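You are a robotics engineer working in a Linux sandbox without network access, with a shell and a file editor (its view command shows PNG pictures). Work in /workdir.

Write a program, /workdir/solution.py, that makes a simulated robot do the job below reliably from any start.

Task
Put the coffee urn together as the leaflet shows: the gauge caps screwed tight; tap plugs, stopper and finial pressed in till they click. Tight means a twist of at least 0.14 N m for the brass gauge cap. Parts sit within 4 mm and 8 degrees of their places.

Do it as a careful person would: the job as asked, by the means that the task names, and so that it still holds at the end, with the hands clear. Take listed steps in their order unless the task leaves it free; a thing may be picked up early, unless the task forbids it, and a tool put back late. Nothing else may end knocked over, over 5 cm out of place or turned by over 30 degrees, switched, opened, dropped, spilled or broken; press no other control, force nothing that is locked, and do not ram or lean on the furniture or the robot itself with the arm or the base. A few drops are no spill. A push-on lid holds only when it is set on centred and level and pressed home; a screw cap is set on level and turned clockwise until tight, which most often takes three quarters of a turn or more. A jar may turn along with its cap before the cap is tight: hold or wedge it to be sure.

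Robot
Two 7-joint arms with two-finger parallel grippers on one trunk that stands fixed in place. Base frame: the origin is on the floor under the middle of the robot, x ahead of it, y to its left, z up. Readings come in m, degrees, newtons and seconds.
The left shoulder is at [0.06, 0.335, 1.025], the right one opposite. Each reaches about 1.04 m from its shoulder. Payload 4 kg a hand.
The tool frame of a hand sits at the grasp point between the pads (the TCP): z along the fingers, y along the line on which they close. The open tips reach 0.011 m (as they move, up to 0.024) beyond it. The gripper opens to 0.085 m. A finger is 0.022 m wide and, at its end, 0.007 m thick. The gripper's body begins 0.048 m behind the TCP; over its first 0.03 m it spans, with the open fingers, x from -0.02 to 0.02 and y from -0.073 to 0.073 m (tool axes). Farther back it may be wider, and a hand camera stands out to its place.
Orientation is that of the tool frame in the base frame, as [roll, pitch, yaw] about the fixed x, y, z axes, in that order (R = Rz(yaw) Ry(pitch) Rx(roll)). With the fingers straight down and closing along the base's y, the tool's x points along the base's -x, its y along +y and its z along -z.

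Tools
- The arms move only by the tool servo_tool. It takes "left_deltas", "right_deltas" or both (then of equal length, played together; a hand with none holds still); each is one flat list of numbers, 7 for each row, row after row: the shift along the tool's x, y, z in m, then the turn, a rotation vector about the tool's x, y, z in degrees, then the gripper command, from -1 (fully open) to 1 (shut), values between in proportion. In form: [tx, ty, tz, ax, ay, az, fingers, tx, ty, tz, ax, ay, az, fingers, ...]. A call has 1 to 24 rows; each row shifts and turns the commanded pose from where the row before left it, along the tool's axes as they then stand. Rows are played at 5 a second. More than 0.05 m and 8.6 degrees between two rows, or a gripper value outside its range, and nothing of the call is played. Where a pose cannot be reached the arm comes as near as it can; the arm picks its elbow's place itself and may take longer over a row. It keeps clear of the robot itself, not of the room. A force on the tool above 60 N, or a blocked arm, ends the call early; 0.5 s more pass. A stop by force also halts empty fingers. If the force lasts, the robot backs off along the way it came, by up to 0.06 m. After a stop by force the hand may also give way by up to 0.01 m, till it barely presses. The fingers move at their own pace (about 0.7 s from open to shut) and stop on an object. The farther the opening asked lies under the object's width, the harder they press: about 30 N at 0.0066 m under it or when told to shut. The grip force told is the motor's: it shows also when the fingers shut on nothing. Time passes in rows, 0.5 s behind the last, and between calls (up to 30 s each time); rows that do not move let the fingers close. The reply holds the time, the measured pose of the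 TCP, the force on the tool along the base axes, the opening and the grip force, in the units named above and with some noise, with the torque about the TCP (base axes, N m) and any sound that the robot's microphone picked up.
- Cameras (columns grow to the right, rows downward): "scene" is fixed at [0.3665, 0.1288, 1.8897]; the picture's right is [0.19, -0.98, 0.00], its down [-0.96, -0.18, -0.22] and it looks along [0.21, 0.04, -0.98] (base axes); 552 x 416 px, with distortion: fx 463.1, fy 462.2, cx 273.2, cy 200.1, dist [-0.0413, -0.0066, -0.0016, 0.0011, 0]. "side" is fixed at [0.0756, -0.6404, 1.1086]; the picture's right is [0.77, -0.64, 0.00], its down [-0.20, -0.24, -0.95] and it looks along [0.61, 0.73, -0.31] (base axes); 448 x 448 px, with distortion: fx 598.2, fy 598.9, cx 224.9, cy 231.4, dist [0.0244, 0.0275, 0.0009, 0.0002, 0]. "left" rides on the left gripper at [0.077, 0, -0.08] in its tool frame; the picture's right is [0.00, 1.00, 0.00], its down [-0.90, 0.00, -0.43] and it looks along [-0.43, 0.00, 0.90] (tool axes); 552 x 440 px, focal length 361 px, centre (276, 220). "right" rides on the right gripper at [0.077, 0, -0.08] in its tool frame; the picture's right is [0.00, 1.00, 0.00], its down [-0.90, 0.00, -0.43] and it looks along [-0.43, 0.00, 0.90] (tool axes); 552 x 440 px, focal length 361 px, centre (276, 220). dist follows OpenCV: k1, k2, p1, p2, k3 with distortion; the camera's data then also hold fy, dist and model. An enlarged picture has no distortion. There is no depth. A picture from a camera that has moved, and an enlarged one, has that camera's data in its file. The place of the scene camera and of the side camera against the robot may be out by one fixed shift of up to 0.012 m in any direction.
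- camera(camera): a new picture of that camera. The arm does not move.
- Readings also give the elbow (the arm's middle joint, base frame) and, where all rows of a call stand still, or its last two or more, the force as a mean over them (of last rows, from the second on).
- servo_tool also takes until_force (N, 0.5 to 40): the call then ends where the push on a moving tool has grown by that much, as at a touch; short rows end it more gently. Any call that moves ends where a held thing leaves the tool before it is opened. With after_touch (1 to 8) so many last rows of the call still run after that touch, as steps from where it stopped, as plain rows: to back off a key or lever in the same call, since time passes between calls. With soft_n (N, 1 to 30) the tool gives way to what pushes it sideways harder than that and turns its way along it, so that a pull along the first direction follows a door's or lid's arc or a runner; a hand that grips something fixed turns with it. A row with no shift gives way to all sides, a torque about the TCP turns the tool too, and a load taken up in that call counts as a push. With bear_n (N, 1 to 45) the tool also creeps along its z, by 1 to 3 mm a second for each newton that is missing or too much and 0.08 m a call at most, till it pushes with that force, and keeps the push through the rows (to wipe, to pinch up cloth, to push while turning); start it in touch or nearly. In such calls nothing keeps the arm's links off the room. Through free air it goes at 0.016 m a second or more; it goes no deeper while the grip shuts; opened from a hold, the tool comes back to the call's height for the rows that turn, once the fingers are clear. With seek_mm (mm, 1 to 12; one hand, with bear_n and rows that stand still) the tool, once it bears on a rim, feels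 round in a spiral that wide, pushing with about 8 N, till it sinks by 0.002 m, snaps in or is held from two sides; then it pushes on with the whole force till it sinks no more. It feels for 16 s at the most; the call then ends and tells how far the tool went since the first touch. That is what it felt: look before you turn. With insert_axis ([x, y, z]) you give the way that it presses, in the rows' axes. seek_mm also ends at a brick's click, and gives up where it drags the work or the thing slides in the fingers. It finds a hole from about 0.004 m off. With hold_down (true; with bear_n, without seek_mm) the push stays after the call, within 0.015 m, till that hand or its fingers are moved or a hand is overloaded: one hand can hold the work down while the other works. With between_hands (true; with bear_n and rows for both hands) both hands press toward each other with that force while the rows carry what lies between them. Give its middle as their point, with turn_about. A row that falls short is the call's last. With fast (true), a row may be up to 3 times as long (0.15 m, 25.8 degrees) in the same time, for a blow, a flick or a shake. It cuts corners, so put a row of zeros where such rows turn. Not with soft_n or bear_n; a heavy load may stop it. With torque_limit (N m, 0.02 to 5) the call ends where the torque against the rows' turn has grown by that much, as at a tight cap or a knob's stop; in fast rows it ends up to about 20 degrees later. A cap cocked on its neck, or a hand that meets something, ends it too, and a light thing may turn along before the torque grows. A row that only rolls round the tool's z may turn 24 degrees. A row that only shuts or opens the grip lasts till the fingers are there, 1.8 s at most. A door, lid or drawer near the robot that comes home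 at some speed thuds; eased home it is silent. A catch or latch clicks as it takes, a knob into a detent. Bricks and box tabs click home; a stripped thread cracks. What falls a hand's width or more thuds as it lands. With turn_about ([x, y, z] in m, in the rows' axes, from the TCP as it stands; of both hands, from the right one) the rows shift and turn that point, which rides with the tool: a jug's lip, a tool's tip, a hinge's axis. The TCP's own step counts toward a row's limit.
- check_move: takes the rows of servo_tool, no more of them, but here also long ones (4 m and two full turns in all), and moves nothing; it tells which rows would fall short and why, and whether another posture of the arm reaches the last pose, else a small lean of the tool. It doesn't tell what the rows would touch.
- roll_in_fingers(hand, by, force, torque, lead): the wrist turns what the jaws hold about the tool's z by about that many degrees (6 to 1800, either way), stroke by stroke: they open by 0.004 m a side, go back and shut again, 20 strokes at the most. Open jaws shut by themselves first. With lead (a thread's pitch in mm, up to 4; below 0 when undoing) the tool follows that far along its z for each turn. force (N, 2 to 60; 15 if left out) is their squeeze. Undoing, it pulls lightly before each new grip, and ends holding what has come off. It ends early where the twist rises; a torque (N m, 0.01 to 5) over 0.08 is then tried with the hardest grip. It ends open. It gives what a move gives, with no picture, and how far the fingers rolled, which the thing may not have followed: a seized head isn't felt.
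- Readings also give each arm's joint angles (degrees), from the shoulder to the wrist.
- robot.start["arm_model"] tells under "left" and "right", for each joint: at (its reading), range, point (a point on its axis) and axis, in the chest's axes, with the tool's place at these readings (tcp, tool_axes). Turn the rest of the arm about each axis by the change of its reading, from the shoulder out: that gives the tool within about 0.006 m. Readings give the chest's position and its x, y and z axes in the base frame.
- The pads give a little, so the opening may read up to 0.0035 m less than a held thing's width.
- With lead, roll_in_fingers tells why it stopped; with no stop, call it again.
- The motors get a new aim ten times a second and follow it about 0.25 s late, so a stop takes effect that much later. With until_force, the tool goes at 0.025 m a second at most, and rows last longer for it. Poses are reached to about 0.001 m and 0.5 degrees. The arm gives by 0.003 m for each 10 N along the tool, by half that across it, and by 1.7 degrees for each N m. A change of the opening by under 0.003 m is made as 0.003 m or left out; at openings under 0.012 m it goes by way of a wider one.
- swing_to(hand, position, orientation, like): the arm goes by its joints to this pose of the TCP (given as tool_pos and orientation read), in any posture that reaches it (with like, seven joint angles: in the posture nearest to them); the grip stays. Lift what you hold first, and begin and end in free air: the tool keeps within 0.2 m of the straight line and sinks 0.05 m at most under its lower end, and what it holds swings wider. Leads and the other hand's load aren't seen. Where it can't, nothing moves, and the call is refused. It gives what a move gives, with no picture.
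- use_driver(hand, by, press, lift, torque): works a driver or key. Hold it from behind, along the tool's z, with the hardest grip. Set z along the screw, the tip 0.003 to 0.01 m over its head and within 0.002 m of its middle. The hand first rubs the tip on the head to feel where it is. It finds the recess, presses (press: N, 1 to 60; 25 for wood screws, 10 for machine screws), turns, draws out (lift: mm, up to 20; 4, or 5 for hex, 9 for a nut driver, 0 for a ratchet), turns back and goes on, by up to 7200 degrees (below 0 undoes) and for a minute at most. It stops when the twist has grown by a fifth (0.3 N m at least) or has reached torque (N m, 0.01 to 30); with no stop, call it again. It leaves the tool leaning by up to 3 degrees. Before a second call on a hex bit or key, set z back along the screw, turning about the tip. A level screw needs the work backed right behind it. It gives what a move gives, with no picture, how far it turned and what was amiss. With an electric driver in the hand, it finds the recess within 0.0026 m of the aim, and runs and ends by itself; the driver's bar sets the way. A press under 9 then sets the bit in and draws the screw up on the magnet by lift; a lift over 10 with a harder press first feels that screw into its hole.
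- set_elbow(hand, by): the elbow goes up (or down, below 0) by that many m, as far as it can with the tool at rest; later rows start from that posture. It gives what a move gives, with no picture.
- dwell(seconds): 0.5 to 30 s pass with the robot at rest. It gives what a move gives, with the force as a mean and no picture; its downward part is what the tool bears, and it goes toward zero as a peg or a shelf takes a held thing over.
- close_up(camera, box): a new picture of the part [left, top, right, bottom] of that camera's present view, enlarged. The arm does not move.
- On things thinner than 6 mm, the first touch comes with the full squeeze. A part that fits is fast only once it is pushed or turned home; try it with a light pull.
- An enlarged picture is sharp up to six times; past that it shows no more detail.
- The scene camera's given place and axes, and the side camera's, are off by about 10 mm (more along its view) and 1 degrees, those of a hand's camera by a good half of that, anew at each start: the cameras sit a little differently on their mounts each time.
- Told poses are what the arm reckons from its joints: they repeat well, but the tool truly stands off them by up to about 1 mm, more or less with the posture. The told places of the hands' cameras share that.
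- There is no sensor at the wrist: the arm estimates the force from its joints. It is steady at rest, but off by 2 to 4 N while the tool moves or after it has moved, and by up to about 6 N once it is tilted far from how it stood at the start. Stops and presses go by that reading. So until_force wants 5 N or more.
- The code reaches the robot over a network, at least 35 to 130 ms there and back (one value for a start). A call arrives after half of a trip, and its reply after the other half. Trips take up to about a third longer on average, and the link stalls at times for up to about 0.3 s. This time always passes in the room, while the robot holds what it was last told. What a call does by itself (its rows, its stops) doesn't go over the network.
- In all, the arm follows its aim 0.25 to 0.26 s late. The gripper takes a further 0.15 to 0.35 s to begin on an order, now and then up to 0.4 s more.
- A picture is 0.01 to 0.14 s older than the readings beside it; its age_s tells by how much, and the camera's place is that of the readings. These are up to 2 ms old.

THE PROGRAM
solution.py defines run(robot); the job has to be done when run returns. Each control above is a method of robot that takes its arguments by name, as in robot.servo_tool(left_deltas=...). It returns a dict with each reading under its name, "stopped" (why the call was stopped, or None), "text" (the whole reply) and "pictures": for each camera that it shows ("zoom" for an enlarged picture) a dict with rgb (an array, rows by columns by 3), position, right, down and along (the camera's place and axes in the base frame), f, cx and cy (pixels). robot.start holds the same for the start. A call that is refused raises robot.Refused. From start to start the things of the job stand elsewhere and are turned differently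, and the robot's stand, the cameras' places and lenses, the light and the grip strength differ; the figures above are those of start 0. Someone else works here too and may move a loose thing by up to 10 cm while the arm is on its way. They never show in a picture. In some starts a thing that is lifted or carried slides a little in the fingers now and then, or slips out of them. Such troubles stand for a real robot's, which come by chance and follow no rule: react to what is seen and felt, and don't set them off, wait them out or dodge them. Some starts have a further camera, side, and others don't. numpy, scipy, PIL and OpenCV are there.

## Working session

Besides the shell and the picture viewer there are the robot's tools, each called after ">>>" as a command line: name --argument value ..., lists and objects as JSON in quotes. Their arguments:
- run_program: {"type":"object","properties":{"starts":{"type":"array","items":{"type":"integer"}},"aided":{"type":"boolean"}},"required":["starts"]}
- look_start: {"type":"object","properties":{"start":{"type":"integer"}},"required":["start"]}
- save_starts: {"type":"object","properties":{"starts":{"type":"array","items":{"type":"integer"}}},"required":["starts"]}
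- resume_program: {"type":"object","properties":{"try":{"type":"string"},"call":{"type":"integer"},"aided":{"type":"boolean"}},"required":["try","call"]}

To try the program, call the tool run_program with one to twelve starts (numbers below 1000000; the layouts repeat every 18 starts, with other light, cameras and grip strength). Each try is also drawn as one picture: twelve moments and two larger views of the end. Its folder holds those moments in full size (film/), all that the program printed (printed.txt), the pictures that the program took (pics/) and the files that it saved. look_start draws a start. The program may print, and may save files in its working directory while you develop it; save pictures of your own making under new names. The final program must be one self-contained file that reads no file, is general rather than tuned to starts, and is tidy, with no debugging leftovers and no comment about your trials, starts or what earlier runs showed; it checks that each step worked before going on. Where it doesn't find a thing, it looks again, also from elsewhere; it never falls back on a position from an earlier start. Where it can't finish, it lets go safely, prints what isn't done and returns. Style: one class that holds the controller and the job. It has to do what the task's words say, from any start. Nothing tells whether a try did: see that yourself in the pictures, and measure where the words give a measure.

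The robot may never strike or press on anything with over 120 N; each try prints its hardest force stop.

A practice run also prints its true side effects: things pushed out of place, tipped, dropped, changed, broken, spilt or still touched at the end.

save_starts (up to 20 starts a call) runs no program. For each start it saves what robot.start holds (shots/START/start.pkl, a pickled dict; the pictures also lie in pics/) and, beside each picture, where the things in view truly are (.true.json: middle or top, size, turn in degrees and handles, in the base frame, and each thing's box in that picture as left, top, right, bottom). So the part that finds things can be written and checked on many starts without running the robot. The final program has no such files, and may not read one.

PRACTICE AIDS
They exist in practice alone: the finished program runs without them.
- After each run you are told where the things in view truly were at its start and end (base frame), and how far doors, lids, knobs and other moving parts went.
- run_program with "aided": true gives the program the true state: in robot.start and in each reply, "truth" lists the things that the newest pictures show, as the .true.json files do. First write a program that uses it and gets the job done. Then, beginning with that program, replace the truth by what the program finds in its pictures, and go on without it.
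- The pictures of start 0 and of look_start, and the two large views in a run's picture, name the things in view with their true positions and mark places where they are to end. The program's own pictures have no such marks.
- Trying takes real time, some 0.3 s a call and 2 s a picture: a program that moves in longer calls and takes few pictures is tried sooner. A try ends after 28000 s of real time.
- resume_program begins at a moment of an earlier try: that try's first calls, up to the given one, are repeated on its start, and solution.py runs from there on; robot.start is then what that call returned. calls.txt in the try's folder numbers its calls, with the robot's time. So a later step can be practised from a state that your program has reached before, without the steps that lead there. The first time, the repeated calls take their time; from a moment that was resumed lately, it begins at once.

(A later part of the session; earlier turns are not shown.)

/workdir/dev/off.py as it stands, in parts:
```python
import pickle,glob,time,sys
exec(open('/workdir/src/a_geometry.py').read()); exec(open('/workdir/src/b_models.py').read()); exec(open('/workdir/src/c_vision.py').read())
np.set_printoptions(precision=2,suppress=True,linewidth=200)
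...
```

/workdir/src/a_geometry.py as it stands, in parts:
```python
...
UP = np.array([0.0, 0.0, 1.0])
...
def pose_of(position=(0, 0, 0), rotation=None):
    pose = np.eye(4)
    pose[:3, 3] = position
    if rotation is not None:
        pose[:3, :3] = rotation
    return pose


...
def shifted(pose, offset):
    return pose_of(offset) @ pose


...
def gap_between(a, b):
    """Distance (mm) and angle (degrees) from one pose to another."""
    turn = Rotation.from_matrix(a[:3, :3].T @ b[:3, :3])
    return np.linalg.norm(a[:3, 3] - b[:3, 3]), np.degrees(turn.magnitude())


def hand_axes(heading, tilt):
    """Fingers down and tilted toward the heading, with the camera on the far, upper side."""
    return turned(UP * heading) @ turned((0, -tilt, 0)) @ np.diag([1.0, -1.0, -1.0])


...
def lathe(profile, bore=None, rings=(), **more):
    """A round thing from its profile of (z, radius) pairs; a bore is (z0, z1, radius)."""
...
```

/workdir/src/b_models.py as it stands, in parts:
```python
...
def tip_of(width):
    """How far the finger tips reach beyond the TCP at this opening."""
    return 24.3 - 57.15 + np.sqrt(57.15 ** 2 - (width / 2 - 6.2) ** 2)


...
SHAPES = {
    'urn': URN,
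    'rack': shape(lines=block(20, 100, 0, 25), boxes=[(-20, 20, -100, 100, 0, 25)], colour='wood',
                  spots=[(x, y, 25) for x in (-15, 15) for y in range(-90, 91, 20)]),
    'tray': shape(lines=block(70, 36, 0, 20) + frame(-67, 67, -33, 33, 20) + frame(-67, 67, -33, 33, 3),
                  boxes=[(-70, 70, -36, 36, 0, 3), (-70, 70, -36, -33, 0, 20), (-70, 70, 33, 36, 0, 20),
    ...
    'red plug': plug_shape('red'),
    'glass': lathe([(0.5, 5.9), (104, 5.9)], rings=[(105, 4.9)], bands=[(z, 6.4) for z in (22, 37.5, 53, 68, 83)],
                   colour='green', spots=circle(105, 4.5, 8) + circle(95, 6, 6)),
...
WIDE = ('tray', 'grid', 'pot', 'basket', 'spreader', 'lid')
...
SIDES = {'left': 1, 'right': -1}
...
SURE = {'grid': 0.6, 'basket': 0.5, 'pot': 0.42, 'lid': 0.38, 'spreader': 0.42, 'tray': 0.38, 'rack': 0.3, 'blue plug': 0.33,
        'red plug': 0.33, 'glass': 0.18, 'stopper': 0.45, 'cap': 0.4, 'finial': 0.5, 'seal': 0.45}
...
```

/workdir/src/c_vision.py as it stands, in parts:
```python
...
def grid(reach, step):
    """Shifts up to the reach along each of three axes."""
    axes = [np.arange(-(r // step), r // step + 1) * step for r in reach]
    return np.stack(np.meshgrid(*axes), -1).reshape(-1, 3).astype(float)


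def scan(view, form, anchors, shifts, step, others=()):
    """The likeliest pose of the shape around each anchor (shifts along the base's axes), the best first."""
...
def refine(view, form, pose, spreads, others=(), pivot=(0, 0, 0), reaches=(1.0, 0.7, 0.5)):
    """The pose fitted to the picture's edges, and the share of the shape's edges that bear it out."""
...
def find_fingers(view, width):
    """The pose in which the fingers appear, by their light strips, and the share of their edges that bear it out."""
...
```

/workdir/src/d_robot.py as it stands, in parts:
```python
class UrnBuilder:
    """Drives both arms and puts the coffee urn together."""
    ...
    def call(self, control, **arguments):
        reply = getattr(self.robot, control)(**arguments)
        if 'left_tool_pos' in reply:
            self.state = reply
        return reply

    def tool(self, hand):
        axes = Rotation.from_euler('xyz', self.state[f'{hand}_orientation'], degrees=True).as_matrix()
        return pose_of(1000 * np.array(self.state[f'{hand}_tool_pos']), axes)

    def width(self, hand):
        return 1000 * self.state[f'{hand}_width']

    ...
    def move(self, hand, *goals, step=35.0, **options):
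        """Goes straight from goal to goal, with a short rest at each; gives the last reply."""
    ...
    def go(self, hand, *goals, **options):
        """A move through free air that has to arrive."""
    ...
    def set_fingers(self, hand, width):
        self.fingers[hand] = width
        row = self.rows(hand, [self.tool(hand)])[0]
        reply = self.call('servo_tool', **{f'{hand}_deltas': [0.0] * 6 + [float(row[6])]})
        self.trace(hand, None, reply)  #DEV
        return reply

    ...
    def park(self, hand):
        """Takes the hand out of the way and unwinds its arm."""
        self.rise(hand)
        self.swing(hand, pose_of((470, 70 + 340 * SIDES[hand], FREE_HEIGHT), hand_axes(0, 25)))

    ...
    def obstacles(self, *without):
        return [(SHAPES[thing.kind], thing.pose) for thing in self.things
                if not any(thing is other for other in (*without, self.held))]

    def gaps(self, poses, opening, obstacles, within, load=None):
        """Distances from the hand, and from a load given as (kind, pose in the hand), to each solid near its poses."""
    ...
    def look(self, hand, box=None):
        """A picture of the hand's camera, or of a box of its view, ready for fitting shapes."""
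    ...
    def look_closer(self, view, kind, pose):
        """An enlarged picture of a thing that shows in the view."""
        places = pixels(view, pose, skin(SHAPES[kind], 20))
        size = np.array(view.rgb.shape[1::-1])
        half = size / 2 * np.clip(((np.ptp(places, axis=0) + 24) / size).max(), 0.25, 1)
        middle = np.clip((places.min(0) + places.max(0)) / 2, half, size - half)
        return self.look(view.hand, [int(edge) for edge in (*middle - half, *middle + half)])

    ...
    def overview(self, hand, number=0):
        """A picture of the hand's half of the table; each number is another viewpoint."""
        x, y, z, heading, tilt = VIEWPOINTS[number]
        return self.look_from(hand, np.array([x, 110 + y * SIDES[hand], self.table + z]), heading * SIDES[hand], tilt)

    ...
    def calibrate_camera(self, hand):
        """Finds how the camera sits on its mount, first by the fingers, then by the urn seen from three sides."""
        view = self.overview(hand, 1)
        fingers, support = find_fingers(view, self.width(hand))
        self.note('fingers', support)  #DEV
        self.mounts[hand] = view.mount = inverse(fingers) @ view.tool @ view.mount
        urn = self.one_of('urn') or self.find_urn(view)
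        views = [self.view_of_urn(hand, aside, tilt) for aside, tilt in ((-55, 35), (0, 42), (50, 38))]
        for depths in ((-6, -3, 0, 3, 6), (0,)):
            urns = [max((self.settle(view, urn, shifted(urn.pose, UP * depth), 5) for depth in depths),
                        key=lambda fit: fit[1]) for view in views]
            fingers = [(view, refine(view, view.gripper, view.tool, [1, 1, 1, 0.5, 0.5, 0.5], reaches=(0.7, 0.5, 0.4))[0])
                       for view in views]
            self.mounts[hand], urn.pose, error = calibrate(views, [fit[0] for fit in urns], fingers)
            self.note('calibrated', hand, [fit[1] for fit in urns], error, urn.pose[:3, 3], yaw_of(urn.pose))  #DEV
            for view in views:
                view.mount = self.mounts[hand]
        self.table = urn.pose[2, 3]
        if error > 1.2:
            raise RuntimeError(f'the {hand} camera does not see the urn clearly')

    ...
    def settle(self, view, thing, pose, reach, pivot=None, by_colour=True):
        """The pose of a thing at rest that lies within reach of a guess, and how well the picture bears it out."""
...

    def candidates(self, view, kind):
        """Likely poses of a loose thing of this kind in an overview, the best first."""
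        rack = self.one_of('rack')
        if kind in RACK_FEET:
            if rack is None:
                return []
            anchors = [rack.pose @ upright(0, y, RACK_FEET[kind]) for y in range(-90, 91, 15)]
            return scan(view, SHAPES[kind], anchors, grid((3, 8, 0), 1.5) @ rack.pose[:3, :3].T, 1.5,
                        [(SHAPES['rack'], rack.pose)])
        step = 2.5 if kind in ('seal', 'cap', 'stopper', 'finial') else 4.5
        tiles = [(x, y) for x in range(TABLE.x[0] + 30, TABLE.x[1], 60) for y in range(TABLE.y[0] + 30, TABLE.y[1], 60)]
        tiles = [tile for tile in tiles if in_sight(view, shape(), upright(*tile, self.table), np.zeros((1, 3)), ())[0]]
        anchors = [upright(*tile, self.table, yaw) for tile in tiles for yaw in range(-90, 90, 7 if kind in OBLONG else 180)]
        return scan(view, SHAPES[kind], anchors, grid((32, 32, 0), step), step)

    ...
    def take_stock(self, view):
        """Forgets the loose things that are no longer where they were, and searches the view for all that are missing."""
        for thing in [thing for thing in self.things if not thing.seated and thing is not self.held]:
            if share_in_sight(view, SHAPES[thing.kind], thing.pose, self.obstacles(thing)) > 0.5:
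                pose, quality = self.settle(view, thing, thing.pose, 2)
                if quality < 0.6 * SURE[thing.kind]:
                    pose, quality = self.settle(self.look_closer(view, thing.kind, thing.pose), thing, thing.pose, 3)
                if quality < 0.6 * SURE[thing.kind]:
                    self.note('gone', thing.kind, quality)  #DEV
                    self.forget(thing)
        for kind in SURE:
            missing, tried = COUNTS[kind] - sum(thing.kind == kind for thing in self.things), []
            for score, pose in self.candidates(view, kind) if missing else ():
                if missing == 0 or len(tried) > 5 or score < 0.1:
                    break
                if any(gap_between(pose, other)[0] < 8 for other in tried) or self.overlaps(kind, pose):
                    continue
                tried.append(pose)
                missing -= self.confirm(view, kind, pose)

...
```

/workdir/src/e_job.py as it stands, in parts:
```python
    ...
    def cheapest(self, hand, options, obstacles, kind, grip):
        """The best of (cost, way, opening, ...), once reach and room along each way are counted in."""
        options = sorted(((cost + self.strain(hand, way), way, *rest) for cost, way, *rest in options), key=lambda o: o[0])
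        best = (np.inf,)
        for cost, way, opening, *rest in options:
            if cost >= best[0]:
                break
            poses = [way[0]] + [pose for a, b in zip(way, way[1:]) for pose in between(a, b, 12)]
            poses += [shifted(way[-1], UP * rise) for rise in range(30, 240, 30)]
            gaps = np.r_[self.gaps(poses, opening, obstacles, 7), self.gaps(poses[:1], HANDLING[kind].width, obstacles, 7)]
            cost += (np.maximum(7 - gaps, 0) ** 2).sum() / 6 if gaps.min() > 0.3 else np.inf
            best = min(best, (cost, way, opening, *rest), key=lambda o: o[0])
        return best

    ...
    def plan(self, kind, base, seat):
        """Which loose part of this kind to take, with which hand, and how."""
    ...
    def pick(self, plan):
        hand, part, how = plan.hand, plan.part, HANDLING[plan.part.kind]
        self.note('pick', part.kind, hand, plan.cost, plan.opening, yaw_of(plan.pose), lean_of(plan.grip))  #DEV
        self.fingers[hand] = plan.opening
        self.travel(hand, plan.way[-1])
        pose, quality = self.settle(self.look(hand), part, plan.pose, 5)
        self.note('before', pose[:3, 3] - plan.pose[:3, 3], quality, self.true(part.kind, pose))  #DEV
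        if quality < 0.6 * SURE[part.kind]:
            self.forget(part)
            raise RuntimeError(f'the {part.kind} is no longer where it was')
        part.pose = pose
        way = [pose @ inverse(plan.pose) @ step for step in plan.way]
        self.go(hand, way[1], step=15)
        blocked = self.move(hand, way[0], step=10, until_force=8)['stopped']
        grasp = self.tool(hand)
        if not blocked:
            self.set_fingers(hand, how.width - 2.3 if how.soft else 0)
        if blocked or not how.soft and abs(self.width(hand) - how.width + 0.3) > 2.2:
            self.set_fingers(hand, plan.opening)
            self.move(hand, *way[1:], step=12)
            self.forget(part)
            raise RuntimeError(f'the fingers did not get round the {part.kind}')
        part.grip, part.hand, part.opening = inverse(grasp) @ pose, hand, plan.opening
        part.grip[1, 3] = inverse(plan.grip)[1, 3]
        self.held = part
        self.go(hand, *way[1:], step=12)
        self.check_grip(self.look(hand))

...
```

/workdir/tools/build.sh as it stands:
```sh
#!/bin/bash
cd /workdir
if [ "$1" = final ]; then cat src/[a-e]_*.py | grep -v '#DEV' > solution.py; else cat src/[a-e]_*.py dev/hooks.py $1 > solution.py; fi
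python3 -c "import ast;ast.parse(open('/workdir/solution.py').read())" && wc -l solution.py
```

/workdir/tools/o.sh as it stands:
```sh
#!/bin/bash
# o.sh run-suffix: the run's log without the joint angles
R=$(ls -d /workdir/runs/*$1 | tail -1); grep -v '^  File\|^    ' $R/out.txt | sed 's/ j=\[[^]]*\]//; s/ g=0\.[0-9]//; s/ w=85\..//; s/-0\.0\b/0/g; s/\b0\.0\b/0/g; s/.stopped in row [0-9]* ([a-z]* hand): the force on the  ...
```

```bash
cd /workdir; python3 - <<'E'
p='src/d_robot.py'; s=open(p).read()
s=s.replace("""            fingers = [(view, refine(view, view.gripper, view.tool, [1, 1, 1, 0.5, 0.5, 0.5], reaches=(0.7, 0.5, 0.4))[0])
                       for view in views]
""","""            fingers = [(view, find_fingers(view, self.width(hand))[0]) for view in views]
""")
s=s.replace("""    def candidates(self, view, kind):""","""    def follow(self, view, thing, reach):
        \"\"\"A loose thing's pose near where it was, and its likeness; zero if it fits better farther off.\"\"\"
        pose, quality = self.settle(view, thing, thing.pose, reach)
        if quality < 1.4 * SURE[thing.kind] and thing.kind in WIDE:
            for _, far in scan(view, SHAPES[thing.kind], [pose], grid((100, 100, 0), 3), 3, self.obstacles(thing)):
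                if gap_between(far, pose)[0] > 5 and self.settle(view, thing, far, 4)[1] > quality + 0.08:
                    return pose, 0.0
        return pose, quality

    def candidates(self, view, kind):""")
s=s.replace("""                pose, quality = self.settle(view, thing, thing.pose, 2)
                if quality < 0.6 * SURE[thing.kind]:
                    pose, quality = self.settle(self.look_closer(view, thing.kind, thing.pose), thing, thing.pose, 3)
""","""                pose, quality = self.follow(view, thing, 2)
                if quality < 0.6 * SURE[thing.kind]:
                    pose, quality = self.follow(self.look_closer(view, thing.kind, thing.pose), thing, 3)
""")
open(p,'w').write(s)
p='src/e_job.py'; s=open(p).read()
s=s.replace("""        pose, quality = self.settle(self.look(hand), part, plan.pose, 5)
""","""        part.pose = plan.pose
        pose, quality = self.follow(self.look(hand), part, 5)
""")
s=s.replace("if gaps.min() > 0.3 else np.inf","if gaps.min() > (-2.5 if self.held else 0.3) else np.inf")
open(p,'w').write(s)
p='src/b_models.py'; s=open(p).read()
s=s.replace("lathe([(0.5, 5.9), (104, 5.9)], rings=[(105, 4.9)], bands=","lathe([(0.5, 5.9), (104, 5.9)], bands=")
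open(p,'w').write(s)
E
cat > tools/a.sh <<'E'
#!/bin/bash
# a.sh run-number : only the lines with anomalies
cd /workdir; python3 tools/s.py $(ls runs | grep "^$1") | grep 'start\|!!\|<\|SEEK\|thud' | cut -c1-${W:-330}
E
chmod +x tools/a.sh; tools/build.sh
```

```text
1312 solution.py
```

>>> run_program --starts '[7,8,10,11,12]' --aided true

```text
start 7: the program ran to its end; ended at 926 s after 531 calls; force stops 0; side effects: none; picture: runs/035_start7/film.png
truly, at the start (base frame, m): inner coffee pot middle [0.769, 0.314, 0.78], turned -92.0 degrees; brass filter basket middle [0.717, 0.501, 0.75], turned -75.0 degrees; water spreader middle [0.555, 0.46, 0.733], turned -81.0 degrees; domed urn lid middle [0.848, -0.194, 0.765], turned -63.0 degrees; urn drip tray middle [0.554, 0.287, 0.73], turned -96.0 degrees; black drip grid middle [0.649, 0.285, 0.734], turned -90.0 degrees; gauge glass middle [0.609, -0.112, 0.777], turned -78.0 degrees; orange gauge seal middle [0.528, -0.037, 0.724], turned -118.0 degrees; gauge glass middle [0.619, -0.158, 0.777], turned -78.0 degrees; orange gauge seal middle [0.575, -0.05, 0.724], turned -90.0 degrees; brass finial middle [0.75, -0.043, 0.738], turned -70.0 degrees; brass gauge cap middle [0.538, -0.138, 0.734], turned -89.0 degrees; blue tap plug middle [0.63, -0.207, 0.748], turned -78.0 degrees; brass gauge cap middle [0.545, -0.183, 0.734], turned -82.0 degrees; red tap plug middle [0.642, -0.261, 0.748], turned -78.0 degrees; black filler stopper middle [0.531, -0.257, 0.734], turned -73.0 degrees
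truly, at the end (base frame, m): inner coffee pot middle [0.717, 0.11, 0.87], turned -107.0 degrees; brass filter basket middle [0.718, 0.11, 0.915], turned -105.0 degrees; water spreader middle [0.718, 0.109, 0.936], turned -111.0 degrees; domed urn lid middle [0.718, 0.11, 0.955], turned -45.0 degrees; urn drip tray middle [0.565, 0.109, 0.734], turned -90.0 degrees; black drip grid middle [0.566, 0.11, 0.742], turned -90.0 degrees; gauge glass middle [0.622, 0.07, 0.875], turned -75.0 degrees; orange gauge seal middle [0.623, 0.149, 0.919], turned -121.0 degrees; gauge glass middle [0.623, 0.149, 0.875], turned -57.0 degrees; orange gauge seal middle [0.622, 0.07, 0.919], turned -76.0 degrees; brass finial middle [0.718, 0.11, 1.009], turned -84.0 degrees; brass gauge cap middle [0.623, 0.15, 0.92], turned -103.0 degrees; blue tap plug middle [0.567, 0.15, 0.831], turned -90.0 degrees; brass gauge cap middle [0.623, 0.07, 0.92], turned -52.0 degrees; red tap plug middle [0.567, 0.07, 0.831], turned -91.0 degrees; black filler stopper middle [0.717, 0.011, 0.908], turned 32.0 degrees
grid: the left hand did not get where it should: stopped in row 4 (left hand): the held thing left the tool; the commanded pose is now the measured one
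grid: the grid has slipped out of the fingers
seal: the seal has slipped out of the fingers
spent {'servo_tool': (285, 229), 'swing_to': (12, 14), 'check_move': (69, 21), 'camera': (132, 68), 'close_up': (28, 19), 'dwell': (1, 1), 'roll_in_fingers': (4, 111)} 615 cpu 102

start 8: the program ran to its end; ended at 848 s after 512 calls; force stops 0; side effects: none; picture: runs/035_start8/film.png
truly, at the start (base frame, m): inner coffee pot middle [0.823, 0.293, 0.78], turned -86.0 degrees; brass filter basket middle [0.755, 0.476, 0.75], turned -88.0 degrees; water spreader middle [0.562, 0.452, 0.733], turned -114.0 degrees; domed urn lid middle [0.835, -0.16, 0.765], turned -78.0 degrees; urn drip tray middle [0.546, 0.305, 0.73], turned -85.0 degrees; black drip grid middle [0.693, 0.281, 0.734], turned -101.0 degrees; gauge glass middle [0.626, -0.119, 0.777], turned -87.0 degrees; orange gauge seal middle [0.51, -0.063, 0.724], turned -103.0 degrees; gauge glass middle [0.629, -0.166, 0.777], turned -87.0 degrees; orange gauge seal middle [0.596, -0.05, 0.724], turned -78.0 degrees; brass finial middle [0.726, -0.046, 0.738], turned -88.0 degrees; brass gauge cap middle [0.673, -0.045, 0.734], turned -116.0 degrees; blue tap plug middle [0.631, -0.216, 0.748], turned -87.0 degrees; brass gauge cap middle [0.534, -0.138, 0.734], turned -62.0 degrees; red tap plug middle [0.635, -0.272, 0.748], turned -87.0 degrees; black filler stopper middle [0.519, -0.238, 0.734], turned -110.0 degrees
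truly, at the end (base frame, m): inner coffee pot middle [0.717, 0.11, 0.87], turned -103.0 degrees; brass filter basket middle [0.718, 0.11, 0.915], turned -117.0 degrees; water spreader middle [0.718, 0.109, 0.936], turned -145.0 degrees; domed urn lid middle [0.718, 0.11, 0.955], turned -63.0 degrees; urn drip tray middle [0.566, 0.109, 0.734], turned -90.0 degrees; black drip grid middle [0.566, 0.109, 0.742], turned -90.0 degrees; gauge glass middle [0.623, 0.07, 0.875], turned -75.0 degrees; orange gauge seal middle [0.623, 0.15, 0.919], turned 180.0 degrees; gauge glass middle [0.623, 0.15, 0.875], turned -60.0 degrees; orange gauge seal middle [0.623, 0.07, 0.919], turned -44.0 degrees; brass finial middle [0.718, 0.11, 1.009], turned -88.0 degrees; brass gauge cap middle [0.623, 0.07, 0.92], turned -71.0 degrees; blue tap plug middle [0.567, 0.15, 0.831], turned -90.0 degrees; brass gauge cap middle [0.623, 0.15, 0.92], turned -47.0 degrees; red tap plug middle [0.567, 0.07, 0.831], turned -90.0 degrees; black filler stopper middle [0.717, 0.011, 0.908], turned -94.0 degrees
seal: the seal has slipped out of the fingers
spent {'servo_tool': (277, 213), 'swing_to': (12, 13), 'check_move': (65, 18), 'camera': (127, 64), 'close_up': (27, 18), 'roll_in_fingers': (4, 124)} 596 cpu 98

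start 10: the program ran to its end; ended at 567 s after 442 calls; force stops 0; side effects: none; picture: runs/035_start10/film.png
truly, at the start (base frame, m): inner coffee pot middle [0.772, 0.288, 0.78], turned -89.0 degrees; brass filter basket middle [0.717, 0.455, 0.75], turned -104.0 degrees; water spreader middle [0.571, 0.436, 0.733], turned -111.0 degrees; domed urn lid middle [0.875, -0.152, 0.765], turned -76.0 degrees; urn drip tray middle [0.549, 0.293, 0.73], turned -90.0 degrees; black drip grid middle [0.645, 0.294, 0.734], turned -84.0 degrees; gauge glass middle [0.611, -0.095, 0.777], turned -77.0 degrees; orange gauge seal middle [0.567, -0.032, 0.724], turned -79.0 degrees; gauge glass middle [0.621, -0.141, 0.777], turned -77.0 degrees; orange gauge seal middle [0.635, -0.031, 0.724], turned -83.0 degrees; brass finial middle [0.705, -0.051, 0.738], turned -66.0 degrees; brass gauge cap middle [0.515, -0.166, 0.734], turned -85.0 degrees; blue tap plug middle [0.632, -0.19, 0.748], turned -77.0 degrees; brass gauge cap middle [0.521, -0.234, 0.734], turned -92.0 degrees; red tap plug middle [0.644, -0.244, 0.748], turned -77.0 degrees; black filler stopper middle [0.673, -0.309, 0.734], turned -116.0 degrees
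truly, at the end (base frame, m): inner coffee pot middle [0.772, 0.288, 0.78], turned -89.0 degrees; brass filter basket middle [0.717, 0.455, 0.75], turned -104.0 degrees; water spreader middle [0.571, 0.436, 0.733], turned -111.0 degrees; domed urn lid middle [0.875, -0.152, 0.765], turned -76.0 degrees; urn drip tray middle [0.566, 0.109, 0.734], turned -90.0 degrees; black drip grid middle [0.566, 0.109, 0.742], turned -90.0 degrees; gauge glass middle [0.623, 0.07, 0.875], turned -75.0 degrees; orange gauge seal middle [0.623, 0.15, 0.926], turned -60.0 degrees; gauge glass middle [0.623, 0.15, 0.875], turned -44.0 degrees; orange gauge seal middle [0.641, -0.043, 0.729], turned -149.0 degrees; brass finial middle [0.705, -0.051, 0.738], turned -66.0 degrees; brass gauge cap middle [0.515, -0.166, 0.734], turned -85.0 degrees; blue tap plug middle [0.567, 0.15, 0.831], turned -90.0 degrees; brass gauge cap middle [0.521, -0.234, 0.734], turned -92.0 degrees; red tap plug middle [0.567, 0.07, 0.831], turned -89.0 degrees; black filler stopper middle [0.673, -0.309, 0.734], turned -116.0 degrees
seal: the seal has slipped out of the fingers
seal: the seal is not to be seen
seal: the seal is not to be seen
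seal: the seal is not to be seen
seal: the seal is not to be seen
Traceback (most recent call last):
RuntimeError: the seal is not to be seen
spent {'servo_tool': (183, 143), 'swing_to': (19, 22), 'check_move': (86, 18), 'camera': (112, 55), 'close_up': (42, 25)} 410 cpu 100

start 11: the program ran to its end; ended at 1107 s after 651 calls; force stops 0; side effects: none; picture: runs/035_start11/film.png
truly, at the start (base frame, m): inner coffee pot middle [0.774, 0.278, 0.78], turned -87.0 degrees; brass filter basket middle [0.699, 0.459, 0.75], turned -83.0 degrees; water spreader middle [0.566, 0.482, 0.733], turned -101.0 degrees; domed urn lid middle [0.831, -0.251, 0.765], turned -114.0 degrees; urn drip tray middle [0.544, 0.32, 0.73], turned -79.0 degrees; black drip grid middle [0.651, 0.293, 0.734], turned -90.0 degrees; gauge glass middle [0.648, -0.155, 0.777], turned -94.0 degrees; orange gauge seal middle [0.553, -0.051, 0.724], turned -108.0 degrees; gauge glass middle [0.644, -0.202, 0.777], turned -94.0 degrees; orange gauge seal middle [0.553, -0.098, 0.724], turned -72.0 degrees; brass finial middle [0.738, -0.122, 0.738], turned -57.0 degrees; brass gauge cap middle [0.645, -0.064, 0.734], turned -103.0 degrees; blue tap plug middle [0.641, -0.252, 0.748], turned -94.0 degrees; brass gauge cap middle [0.563, -0.153, 0.734], turned -120.0 degrees; red tap plug middle [0.636, -0.307, 0.748], turned -94.0 degrees; black filler stopper middle [0.537, -0.267, 0.734], turned -51.0 degrees
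truly, at the end (base frame, m): inner coffee pot middle [0.717, 0.11, 0.87], turned -103.0 degrees; brass filter basket middle [0.718, 0.11, 0.915], turned -98.0 degrees; water spreader middle [0.719, 0.11, 0.936], turned -130.0 degrees; domed urn lid middle [0.716, 0.109, 0.955], turned -74.0 degrees; urn drip tray middle [0.566, 0.11, 0.734], turned -90.0 degrees; black drip grid middle [0.565, 0.109, 0.742], turned -90.0 degrees; gauge glass middle [0.623, 0.069, 0.875], turned -74.0 degrees; orange gauge seal middle [0.623, 0.15, 0.919], turned -104.0 degrees; gauge glass middle [0.622, 0.15, 0.875], turned -60.0 degrees; orange gauge seal middle [0.623, 0.07, 0.919], turned -43.0 degrees; brass finial middle [0.738, -0.122, 0.738], turned -57.0 degrees; brass gauge cap middle [0.623, 0.07, 0.92], turned -89.0 degrees; blue tap plug middle [0.567, 0.15, 0.831], turned -91.0 degrees; brass gauge cap middle [0.623, 0.15, 0.92], turned -91.0 degrees; red tap plug middle [0.567, 0.07, 0.831], turned -90.0 degrees; black filler stopper middle [0.717, 0.011, 0.908], turned 54.0 degrees
grid: the left hand did not get where it should: stopped in row 7 (left hand): the held thing left the tool; the commanded pose is now the measured one
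grid: the grid has slipped out of the fingers
lid: the right hand did not get where it should: out of reach
lid: the lid is not to be seen
lid: the lid is not to be seen
lid: the lid is not to be seen
lid: the lid is not to be seen
Traceback (most recent call last):
RuntimeError: the lid is not to be seen
spent {'servo_tool': (324, 296), 'swing_to': (28, 32), 'check_move': (110, 23), 'camera': (166, 82), 'close_up': (18, 13), 'roll_in_fingers': (4, 105), 'dwell': (1, 0)} 693 cpu 96

start 12: the program ran to its end; ended at 871 s after 512 calls; force stops 0; side effects: none; picture: runs/035_start12/film.png
truly, at the start (base frame, m): inner coffee pot middle [0.775, 0.284, 0.78], turned -91.0 degrees; brass filter basket middle [0.77, 0.466, 0.75], turned -93.0 degrees; water spreader middle [0.615, 0.43, 0.733], turned -79.0 degrees; domed urn lid middle [0.794, -0.211, 0.765], turned -80.0 degrees; urn drip tray middle [0.553, 0.291, 0.73], turned -90.0 degrees; black drip grid middle [0.64, 0.283, 0.734], turned -88.0 degrees; gauge glass middle [0.647, -0.065, 0.777], turned -89.0 degrees; orange gauge seal middle [0.531, -0.036, 0.724], turned -80.0 degrees; gauge glass middle [0.648, -0.112, 0.777], turned -89.0 degrees; orange gauge seal middle [0.561, -0.089, 0.724], turned -88.0 degrees; brass finial middle [0.732, -0.036, 0.738], turned -79.0 degrees; brass gauge cap middle [0.581, -0.136, 0.734], turned -104.0 degrees; blue tap plug middle [0.649, -0.162, 0.748], turned -89.0 degrees; brass gauge cap middle [0.586, -0.196, 0.734], turned -111.0 degrees; red tap plug middle [0.651, -0.218, 0.748], turned -89.0 degrees; black filler stopper middle [0.54, -0.319, 0.734], turned -127.0 degrees
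truly, at the end (base frame, m): inner coffee pot middle [0.718, 0.11, 0.87], turned -108.0 degrees; brass filter basket middle [0.719, 0.109, 0.915], turned -108.0 degrees; water spreader middle [0.72, 0.109, 0.936], turned -109.0 degrees; domed urn lid middle [0.718, 0.11, 0.955], turned -65.0 degrees; urn drip tray middle [0.565, 0.11, 0.734], turned -90.0 degrees; black drip grid middle [0.565, 0.109, 0.742], turned -90.0 degrees; gauge glass middle [0.623, 0.07, 0.875], turned -90.0 degrees; orange gauge seal middle [0.623, 0.15, 0.919], turned -57.0 degrees; gauge glass middle [0.623, 0.15, 0.875], turned -60.0 degrees; orange gauge seal middle [0.623, 0.07, 0.919], turned -72.0 degrees; brass finial middle [0.718, 0.11, 1.009], turned -109.0 degrees; brass gauge cap middle [0.623, 0.07, 0.92], turned -48.0 degrees; blue tap plug middle [0.567, 0.15, 0.831], turned -89.0 degrees; brass gauge cap middle [0.623, 0.15, 0.92], turned -97.0 degrees; red tap plug middle [0.567, 0.07, 0.831], turned -90.0 degrees; black filler stopper middle [0.717, 0.011, 0.908], turned -97.0 degrees
seal: the seal has slipped out of the fingers
spent {'servo_tool': (276, 216), 'swing_to': (12, 14), 'check_move': (65, 20), 'camera': (127, 63), 'close_up': (28, 17), 'roll_in_fingers': (4, 108)} 571 cpu 97
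```

```bash
cd /workdir; tools/a.sh 035
```

```text
035_start10
p30 tray l c11 T0 b0.70 g0.72 B0.69 g0.71 <slid [-0.2 0.1 -5.3] 0.43> g0.76 h-0.6 S[-151.4 -0.5 4.6] 0.74
p38 grid l c14 T50 b0.64 g0.94 <slid [0.2 0.0 2.0] 0.21> g0.89 B0.75 g0.53 h1.3 <gone glass 0.02>
p92 seal r c9 T20 b0.81 <#262 the held thing left the tool> g0.01[5.6 -12.5 -35.3]t90 !! seal: the seal has slipped out of the fingers !! seal: the seal is not to be seen !! seal: the seal is not to be seen !! seal: the seal is not to be seen !! seal: the seal is not to be seen !! RuntimeError: the seal is not to be seen
035_start11
p32 grid l c13 T50 b0.72 <#88 the held thing left the tool> !! grid: the left hand did not get where it should: stopped in row 7 (left hand): the held thing left the tool; t g-0.00[-1.1 -0.8 -38.4] !! grid: the grid has slipped out of the fingers
p42 blue plug r c4 T45 b0.40 g0.56 g0.39[-0.4 0.3 -2.6] B0.68 g0.38 B0.63 h14.5 SEEK h7.5 SEEK *snap S[0.1 0.2 -1.0] 0.42 0.57
p88 cap r c1 T25 b0.70 g0.68 g0.66 B0.75 g0.66 B0.76 h13.2 SEEK h0.7 S[0 0 2.2] 0.75 0.72 B0.79 r920.0 r143.0
p111 pot l c4 T30 b0.61 g0.49 g0.59 g0.62 h90.2t2 SEEK h0.4 S[-0.8 0.6 -0.5] 0.65 0.65
p132 lid r c1 T35 b0.54 g0.64 g0.64 g0.66 h4.6 SEEK h-0.6 !! lid: the right hand did not get where it should: out of reach !! lid: the lid is not to be seen !! lid: the lid is not to be seen !! lid: the lid is not to be seen !! lid: the lid is not to be seen !! RuntimeError: the lid is not to be seen
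035_start12
p39 grid l c13 T50 b0.68[-0.1 2.8 2.5] g0.90 <slid [-1.1 -0.1 2.4] 0.57> g0.90 B0.73 g0.52 h1.3
p80 seal r c8 T20 b0.84 g0.14[-4.4 -3.7 -35.5]t16 <slid [6.6 0.1 -2.7] 0.01> !! seal: the seal has slipped out of the fingers <gone cap 0.00>
035_start7
p39 grid l c13 T50 b0.69 g0.91 <#97 the held thing left the tool> !! grid: the left hand did not get where it should: stopped in row 4 (left hand): the held thing left the tool; t g0.01[2.8 1.3 -160.8] !! grid: the grid has slipped out of the fingers
p58 red plug r c1 T45 b0.48 g0.63 g0.53 B0.66 g0.49 h13.3 SEEK h4.8 *snap S[0.3 0.2 -1.0] 0.59 0.53
p79 seal r c11 T30 b0.88 g0.70[0 0.3 -2.7] g0.04[-50.5 -200.8 -231.0] <slid [3.0 -0.7 -0.4] 0.12> !! seal: the seal has slipped out of the fingers
p84 seal r c11 T30 b0.88 <#252 the held thing left the tool> g0.74 g0.60 B0.74 g0.72 B0.72 h-2.6[-0.3 0.3 9.1]t5 S[-0.5 0.9 -1.0] 0.82 0.75
p147 lid r c1 T35 b0.48 g0.58 g0.59 <slid [-0.1 0.0 -5.7] 0.19> g0.62 h-0.4 S[0 0.6 -0.2] 0.65 0.65
035_start8
p73 seal r c10 T30 b0.87 g0.01[-14.6 17.7 -41.0]t180 !! seal: the seal has slipped out of the fingers
p116 pot l c4 T30 b0.70 g0.61 <slid [-1.1 -2.1 -0.4] 1.25> g0.61 g0.61 h-1.5 S[-0.8 0.4 -0.7] 0.65 0.65
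```

```bash
cd /workdir; for s in 7 8 10 12; do echo "== $s"; W=170 tools/o.sh 035_start$s | awk '/pick seal/{c=9} c>0{print; c--}' | grep -v 'before' | awk '/pick/{n++} n<=3' | sed 's/e\[[^]]*\]\[[^]]*\]//' | grep -v '^#[0-9]* t=[0-9]* r.* w=31.[0-9] *p'; done | head -90
```

```text
== 7
   pick seal right 10.68 31.70 30.00 150.00
#233 t=358 r [522.9 -41.6 786.8]  F[-0.5 -1.0 -2.3] w=32.0  p79
#235 t=359 r [522.2 -40.3 773.1]  F[1.0 -1.5 -2.1] w=32.0 
#236 t=361 r [522.8 -39.4 747.7]  F[0.4 -0.9 -1.9] w=32.0 
#237 t=362 r [522.8 -39.4 747.7]  F[0.3 -0.9 -1.9] w=17.6 g=1.2 
#238 t=364 r [521.8 -40.2 788.0]  F[-1.5 -0.8 -3.0] w=17.6  p80
   grip 0.70 | true-est [0 0.3 -2.7] tilt 0
   place 9.80 15.00
   pick seal right 10.68 31.70 30.00 150.00
#250 t=379 r [521.6 -42.1 773.7]  F[-1.1 0.6 -2.6] w=31.6 
#251 t=381 r [522.5 -41.7 747.6]  F[-0.3 0.1 -3.3] w=31.6 
#252 t=382 r [522.3 -41.7 747.8]  F[-0.5 0.4 -3.1] w=16.8 g=1.8 ['stopped in row 1 (right hand): the held thing left the tool; the commanded pose is now the measured one'
#253 t=385 r [522.2 -42.0 788.0]  F[-0.8 -0.4 -2.5] w=16.4  p85
   grip 0.74 | true-est [0.4 -0.2 0.2] tilt 0
   place 10.08 15.00
   pick seal right 8.02 31.70 15.00 160.00
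#274 t=409 r [572.5 -49.7 773.0]  F[0.2 0 -1.1] w=31.6 
#275 t=411 r [572.9 -50.3 747.7]  F[-0.7 -0.5 -1.9] w=31.6 
#276 t=412 r [573.0 -49.8 748.0]  F[-1.3 -1.5 -1.6] w=15.2 g=2.5 
#277 t=414 r [573.1 -49.7 787.9]  F[0.3 0.6 -2.0] w=15.2 g=1.6  p92
   grip 0.57 | true-est [0.1 -1.0 -0.6] tilt 1
   place 8.71 30.00
== 8
   pick seal right 9.66 31.70 30.00 150.00
#218 t=316 r [504.6 -66.6 772.7]  F[0.5 0 1.0] w=31.6 
#219 t=318 r [504.0 -65.5 747.8]  F[1.1 0.2 -1.3] w=31.6 
#220 t=319 r [503.9 -65.5 749.0]  F[0.5 0.1 0.3] w=16.8 g=1.3 
#221 t=321 r [504.0 -66.0 788.0]  F[-0.9 0.2 -0.2] w=16.3  p74
   grip 0.01 | true-est [-14.6 17.7 -41.0] tilt 180
seal: the seal has slipped out of the fingers
   pick seal right 9.67 31.70 30.00 150.00
#228 t=330 r [489.1 -47.1 788.1]  F[0 0.1 1.5] w=32.0  p77
#230 t=331 r [490.3 -48.4 773.6]  F[-0.2 -0.9 1.0] w=32.0 
#231 t=332 r [490.0 -47.5 747.8]  F[0 0.3 0.7] w=32.0 
#232 t=334 r [490.0 -47.5 747.9]  F[0 0.4 0.9] w=16.3 g=1.4 
#233 t=336 r [490.0 -48.5 788.3]  F[-1.2 0 -0.7] w=16.3 g=1.2  p78
   grip 0.73 | true-est [-0.3 0.1 -0.3] tilt 179
   place 10.19 45.00
   pick seal right 7.95 31.70 15.00 160.00
#252 t=358 r [594.1 -48.6 788.1]  F[-1.3 0.6 0.3] w=32.0  p84
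#254 t=359 r [594.4 -50.5 774.2]  F[-0.1 -0.3 1.4] w=32.0 
#255 t=360 r [594.2 -49.6 747.5]  F[-0.6 0.3 0.5] w=32.0 
#256 t=362 r [594.3 -49.4 747.6]  F[0.9 0.3 0.4] w=16.3 g=1.7 
#257 t=364 r [594.5 -50.1 789.1]  F[-0.5 0.2 0.8] w=16.3 g=1.7  p85
   grip 0.66 | true-est [0 -0.7 -0.3] tilt 1
   place 8.99 45.00
== 10
   pick seal right 10.37 31.70 30.00 150.00
#235 t=330 r [560.3 -35.7 771.9]  F[0 -0.6 1.5] w=31.6 
#236 t=331 r [560.3 -34.5 746.9]  F[1.1 -0.5 0.4] w=31.6 
#237 t=332 r [560.3 -34.5 747.0]  F[0.9 -0.5 0.6] w=17.3 
#238 t=334 r [559.9 -34.8 787.6]  F[0.7 0.1 0.6] w=17.3 g=1.1  p86
   grip 0.68 | true-est [0.8 0.1 0] tilt 0
   place 8.21 45.00
   pick seal right 8.56 31.70 30.00 160.00
#260 t=360 r [632.3 -31.3 772.1]  F[-0.6 -1.0 1.0] w=31.6 
#261 t=362 r [632.7 -31.9 746.4]  F[1.0 -0.5 1.5] w=31.6 
#262 t=363 r [633.1 -32.0 747.1]  F[0.2 0 0.5] w=17.3 ['stopped in row 1 (right hand): the held thing left the tool; the commanded pose is now the measured one']
#263 t=365 r [633.0 -31.8 787.4]  F[0 0.5 0.6] w=16.8  p93
   grip 0.01 | true-est [5.6 -12.5 -35.3] tilt 90
seal: the seal has slipped out of the fingers
== 12
   pick seal right 9.34 31.70 30.00 150.00
#217 t=323 r [526.4 -39.7 772.9]  F[0.7 1.3 2.8] w=31.6 
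#218 t=325 r [526.5 -38.8 748.7]  F[1.7 0.3 3.9] w=31.6 
#219 t=326 r [526.0 -39.8 749.0]  F[1.8 0.4 4.2] w=15.2 g=2.7 
#220 t=328 r [526.9 -39.0 788.4]  F[2.8 0.8 3.6] w=14.8 g=2.7  p74
   grip 0.47 | true-est [-0.8 0.6 -0.4] tilt 0
   place 6.70 45.00
   pick seal right 8.45 31.70 15.00 160.00
#241 t=352 r [559.2 -89.0 773.4]  F[-1.0 0.2 3.8] w=31.6 
#242 t=354 r [559.9 -89.8 748.3]  F[0.2 0.8 4.2] w=31.6 
#243 t=355 r [559.9 -89.8 748.6]  F[0.3 0.8 4.4] w=17.2 g=1.4 
#244 t=357 r [559.4 -89.4 788.5]  F[0.1 0.1 0.3] w=16.4  p81
   grip 0.14 | true-est [-4.4 -3.7 -35.5] tilt 16
   slid [6.6 0.1 -2.7] 0.01
   pick seal right 8.36 31.70 30.00 160.00
#253 t=366 r [560.8 -92.7 787.7]  F[0.8 0 3.4] w=32.0  p86
#255 t=367 r [560.9 -91.8 773.9]  F[0.5 0 1.7] w=32.0 
#256 t=369 r [560.6 -91.2 748.7]  F[0.3 -0.2 4.0] w=32.0 
#257 t=370 r [560.7 -91.1 748.9]  F[0.2 -0.2 3.7] w=15.2 g=2.3 
#258 t=372 r [561.0 -91.8 788.1]  F[-0.1 0.3 2.1] w=15.2 g=1.7  p87
   grip 0.54 | true-est [-1.2 0.3 -0.5] tilt 1
   place 8.19 45.00
```

```bash
cd /workdir; for s in 7 11; do echo "== $s"; W=200 tools/o.sh 035_start$s | awk '/pick grid/{c=10} c>0{print; c--}' ; done; W=200 tools/o.sh 035_start11 | awk '/pick lid/{c=26} c>0{print; c--}' | tail -14
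```

```text
== 7
   pick grid left 13.35 24 -0.45 130.00
#89 t=147 l [635.6 283.0 793.7] e[-0.6 -1.4 -0.6][0 0.1 0.3] F[-0.4 1.3 1.0] w=24.4  p39
   before [0.1 0.3 0.8] 0.69 | true-est [-0.8 0.4 0.9] tilt 0
#91 t=149 l [637.0 284.6 780.3] e[0.7 -0.1 0.2][0 0.1 0.2] F[-0.4 0.9 1.7] w=24.4 
#92 t=151 l [636.2 284.5 755.7] e[-0.1 -0.2 0.6][0 0.1 -0.3] F[-1.4 0.7 0.3] w=24.4 
#93 t=152 l [636.3 284.6 756.0]  F[-1.3 0.8 0.4] w=6.0 g=25.9 
#94 t=154 l [635.6 285.1 794.6] e[-0.7 0.4 -0.5][0 -0.3 -0.2] F[-0.2 0.3 -0.9] w=6.0 g=25.9  p40
   grip 0.91 | true-est [-0.1 0 -0.7] tilt 0
   place 10.88 90.00
#97 t=157 l [635.2 284.9 915.1] e[163.1 176.4 131.1][0 0 -0.3] F[-1.0 1.9 0.9] w=0 g=19.1 ['stopped in row 4 (left hand): the held thing left the tool; the commanded pose is now the measured one']
   pick grid left 13.17 24 0.15 130.00
#105 t=169 l [636.5 283.2 795.1] e[-1.7 -2.5 0.7][-0.1 0 -0.2] F[-0.8 0.6 0.4] w=24.0  p45
   before [-0.3 -0.3 0.8] 0.67 | true-est [-0.4 0.5 0.8] tilt 0
#108 t=172 l [638.4 286.2 780.0] e[0.4 0.7 -0.2][-0.1 0 -0.2] F[0.1 0.6 0.8] w=24.0 
#109 t=174 l [638.5 285.0 755.7] e[0.5 -0.5 0.5][-0.1 0 -0.1] F[-0.1 1.0 0.5] w=24.0 
#110 t=176 l [638.2 284.7 756.1]  F[0.3 0.7 3.6] w=6.0 g=25.3 
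#111 t=178 l [638.3 286.1 794.3] e[0.3 0.6 -0.9][0 0.2 0.3] F[-1.4 0.4 -0.5] w=6.0 g=26.0  p46
   grip 0.91 | true-est [0 -0.1 -1.3] tilt 0
   place 11.32 90.00
#114 t=184 l [471.5 109.6 783.5] e[-1.2 1.1 -0.5][0.1 -0.1 -0.1] F[-0.5 1.0 -1.0] w=6.0 g=25.3  p47
== 11
   pick grid left 13.43 24 -0.40 130.00
#83 t=143 l [635.3 291.6 794.0] e[-0.9 -0.4 -0.4][-0.1 0.1 -0.5] F[-0.2 -1.8 3.1] w=23.9  p32
   before [0.8 0.2 0.7] 0.72 | true-est [0.5 0.9 0.9] tilt 0
#85 t=144 l [636.8 292.9 779.6] e[-0.3 0.7 -0.5][0 0.1 0.2] F[0 -2.4 2.6] w=23.9 
#86 t=146 l [637.5 292.0 755.4] e[0.4 -0.2 0.3][0 0.1 0.2] F[0.5 -1.7 2.8] w=23.9 
#87 t=147 l [637.5 291.9 755.7]  F[0.6 -2.3 2.9] w=6.0 g=39.6 
#88 t=149 l [637.0 292.0 794.7] e[-0.1 -0.2 -0.4][0 0 -0.3] F[1.1 -2.2 0.4] w=0 g=32.5 ['stopped in row 7 (left hand): the held thing left the tool; the commanded pose is now the measured one']
grid: the left hand did not get where it should: stopped in row 7 (left hand): the held thing left the tool; the commanded pose is now the measured one p33
   grip -0.00 | true-est [-1.1 -0.8 -38.4] tilt 0
grid: the grid has slipped out of the fingers
   pick grid left 13.56 24 -0.47 130.00
#95 t=161 l [635.0 288.1 794.2] e[0.6 -1.7 -0.3][-0.1 0 -0.1] F[0.4 -1.4 2.9] w=24.4  p36
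   before [0.6 0.3 0.7] 0.73 | true-est [0.5 1.0 0.8] tilt 0
#97 t=162 l [634.3 291.0 780.2] e[-0.7 0.8 0][-0.1 0 0] F[1.9 -3.1 2.3] w=24.4 
#98 t=164 l [635.5 290.3 755.7] e[0.5 0.1 0.5][-0.1 0 0] F[0.7 -2.7 3.6] w=24.4 
#99 t=166 l [635.5 290.0 755.9]  F[1.0 -2.2 3.3] w=6.0 g=39.2 
#100 t=168 l [635.4 290.1 795.5] e[0.4 -0.1 0.3][0.2 0 0] F[0.4 -3.1 -0.1] w=6.0 g=39.6  p37
   grip 0.93 | true-est [1.2 1.1 -1.5] tilt 0
   place 12.11 90.00
#103 t=174 l [471.7 109.5 783.1] e[-0.4 0.3 -0.7][-0.1 0.1 -0.1] F[0.7 -2.4 1.6] w=6.0 g=39.3  p38
   grip 0.66 | true-est [-0.9 0.2 0.2] tilt 1
#475 t=881 r [712.6 107.0 1043.0] e[0.2 0.6 1.0][0.1 -0.3 0.2] F[-1.9 -0.9 -1.6] w=24.4 g=40.8 
#476 t=882 r [711.4 106.5 1029.4] e[-1.0 0.1 -0.6][0 -0.1 -0.3] F[-0.6 -1.5 -2.3] w=24.4 g=40.8 
#477 t=884 r [713.2 105.8 1017.1] e[0.8 -0.6 0.1][0.1 0.4 0.2] F[-0.2 -0.1 -1.7] w=24.4 g=40.4 
#478 t=885 r [712.5 106.3 1004.6] e[0.1 -0.1 6.1][0.3 -0.4 0.2] F[-4.2 -2.0 3.3] w=24.4 g=41.2 
   height 4.57 | true-est [-0.7 0.5 0] tilt 1
#479 t=902 rbear [711.4 106.2 999.5]  F[0.3 1.2 6.1] w=23.9 g=41.0 ['the right tool went since the first touch: [-0.0008,-0.0002,-0.0051]']
#480 t=903 r [711.7 106.1 999.4] e[0.3 -0.1 0.9][-0.2 -0.2 0.7] F[-0.5 -0.5 7.3] w=23.9 g=40.6 
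   height -0.63 | true-est [-0.7 0.1 0.2] tilt 0
#481 t=905 r [711.6 106.1 999.5]  F[-1.9 -0.4 -0.6] w=31.7 
#482 t=907 r [710.0 105.1 1031.1] e[-1.6 -1.0 -10.4][0 1.0 -0.5] F[-3.2 -0.2 -0.7] w=31.7 
lid: the right hand did not get where it should: out of reach
#484 t=910 r [709.7 105.7 1120.6] e[-0.4 0.8 0.6][0 0 0] F[-0.9 -1.2 -0.9] w=31.7 
#485 t=914 rswing [469.5 -270.4 1120.3] e[-0.5 -0.4 0.3][0.2 0.1 -0.1] F[-1.2 -1.6 -1.7] w=31.7 
```

```bash
cd /workdir; cat > /tmp/x.py <<'E'

def build(self):
    for hand in SIDES: self.park(hand)
    h='right'; self.trace=lambda *a:None
    def seal(near):
        self.call('camera',camera=h); c=[t for t in self.truth if 'seal' in t['name']]
        t=min(c,key=lambda t:np.linalg.norm(np.array(t['centre'])*1000-near)); return np.array(t['centre'])*1000,t['tilt']
    self.overview(h); c,_=seal(np.array([560,-60,724]))
    home=c.copy()
    V=[(15,2,.5,16.4),(15,2,.5,15.2),(0,11,.5,16.4),(15,4,.5,16.4),(20,1.5,.5,16.4),(30,4,1.5,16.4)]
    res={v:[] for v in V}
    for rep in range(4):
      for v in V:
        tilt,back,low,w=v; axes=hand_axes(0,tilt)
        G=lambda p:pose_of(np.array([p[0]-back,p[1],720+low])-axes@(-11,0,tip_of(18.7)),axes)
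        self.fingers[h]=31.7; self.go(h,shifted(G(c),UP*100),shifted(G(c),UP*25)); c,t=seal(c)
        if 20<t<160 or c[2]>726 or c[2]<700: print('lost',c,t); break
        self.move(h,G(c),step=10,until_force=8); self.set_fingers(h,w); T0=self.tool(h); w0=self.width(h)
        self.move(h,shifted(G(c),UP*25),shifted(G(c),UP*40),step=12)
        self.move(h,shifted(G(c),UP*230),shifted(G(c),(20,-60,230)),shifted(G(home),UP*230),shifted(G(home),UP*20))
        exp=c+self.tool(h)[:3,3]-T0[:3,3]; c2,t2=seal(exp); d=c2-exp
        res[v].append(f"{w0:.1f}/{self.state[h+'_gripper_force']}"+(f" DROP" if abs(d).max()>8 else f" {d[2]:.0f}t{min(t2,180-t2)}"))
        if abs(d).max()>8: self.set_fingers(h,31.7); self.go(h,shifted(G(home),UP*200)); c,t=seal(c2)
        else: self.move(h,shifted(G(home),UP*1),step=10); self.set_fingers(h,31.7); c=home
    for v in V: print(v,res[v])
UrnBuilder.build=build
E
tools/build.sh /tmp/x.py
```

```text
1338 solution.py
```

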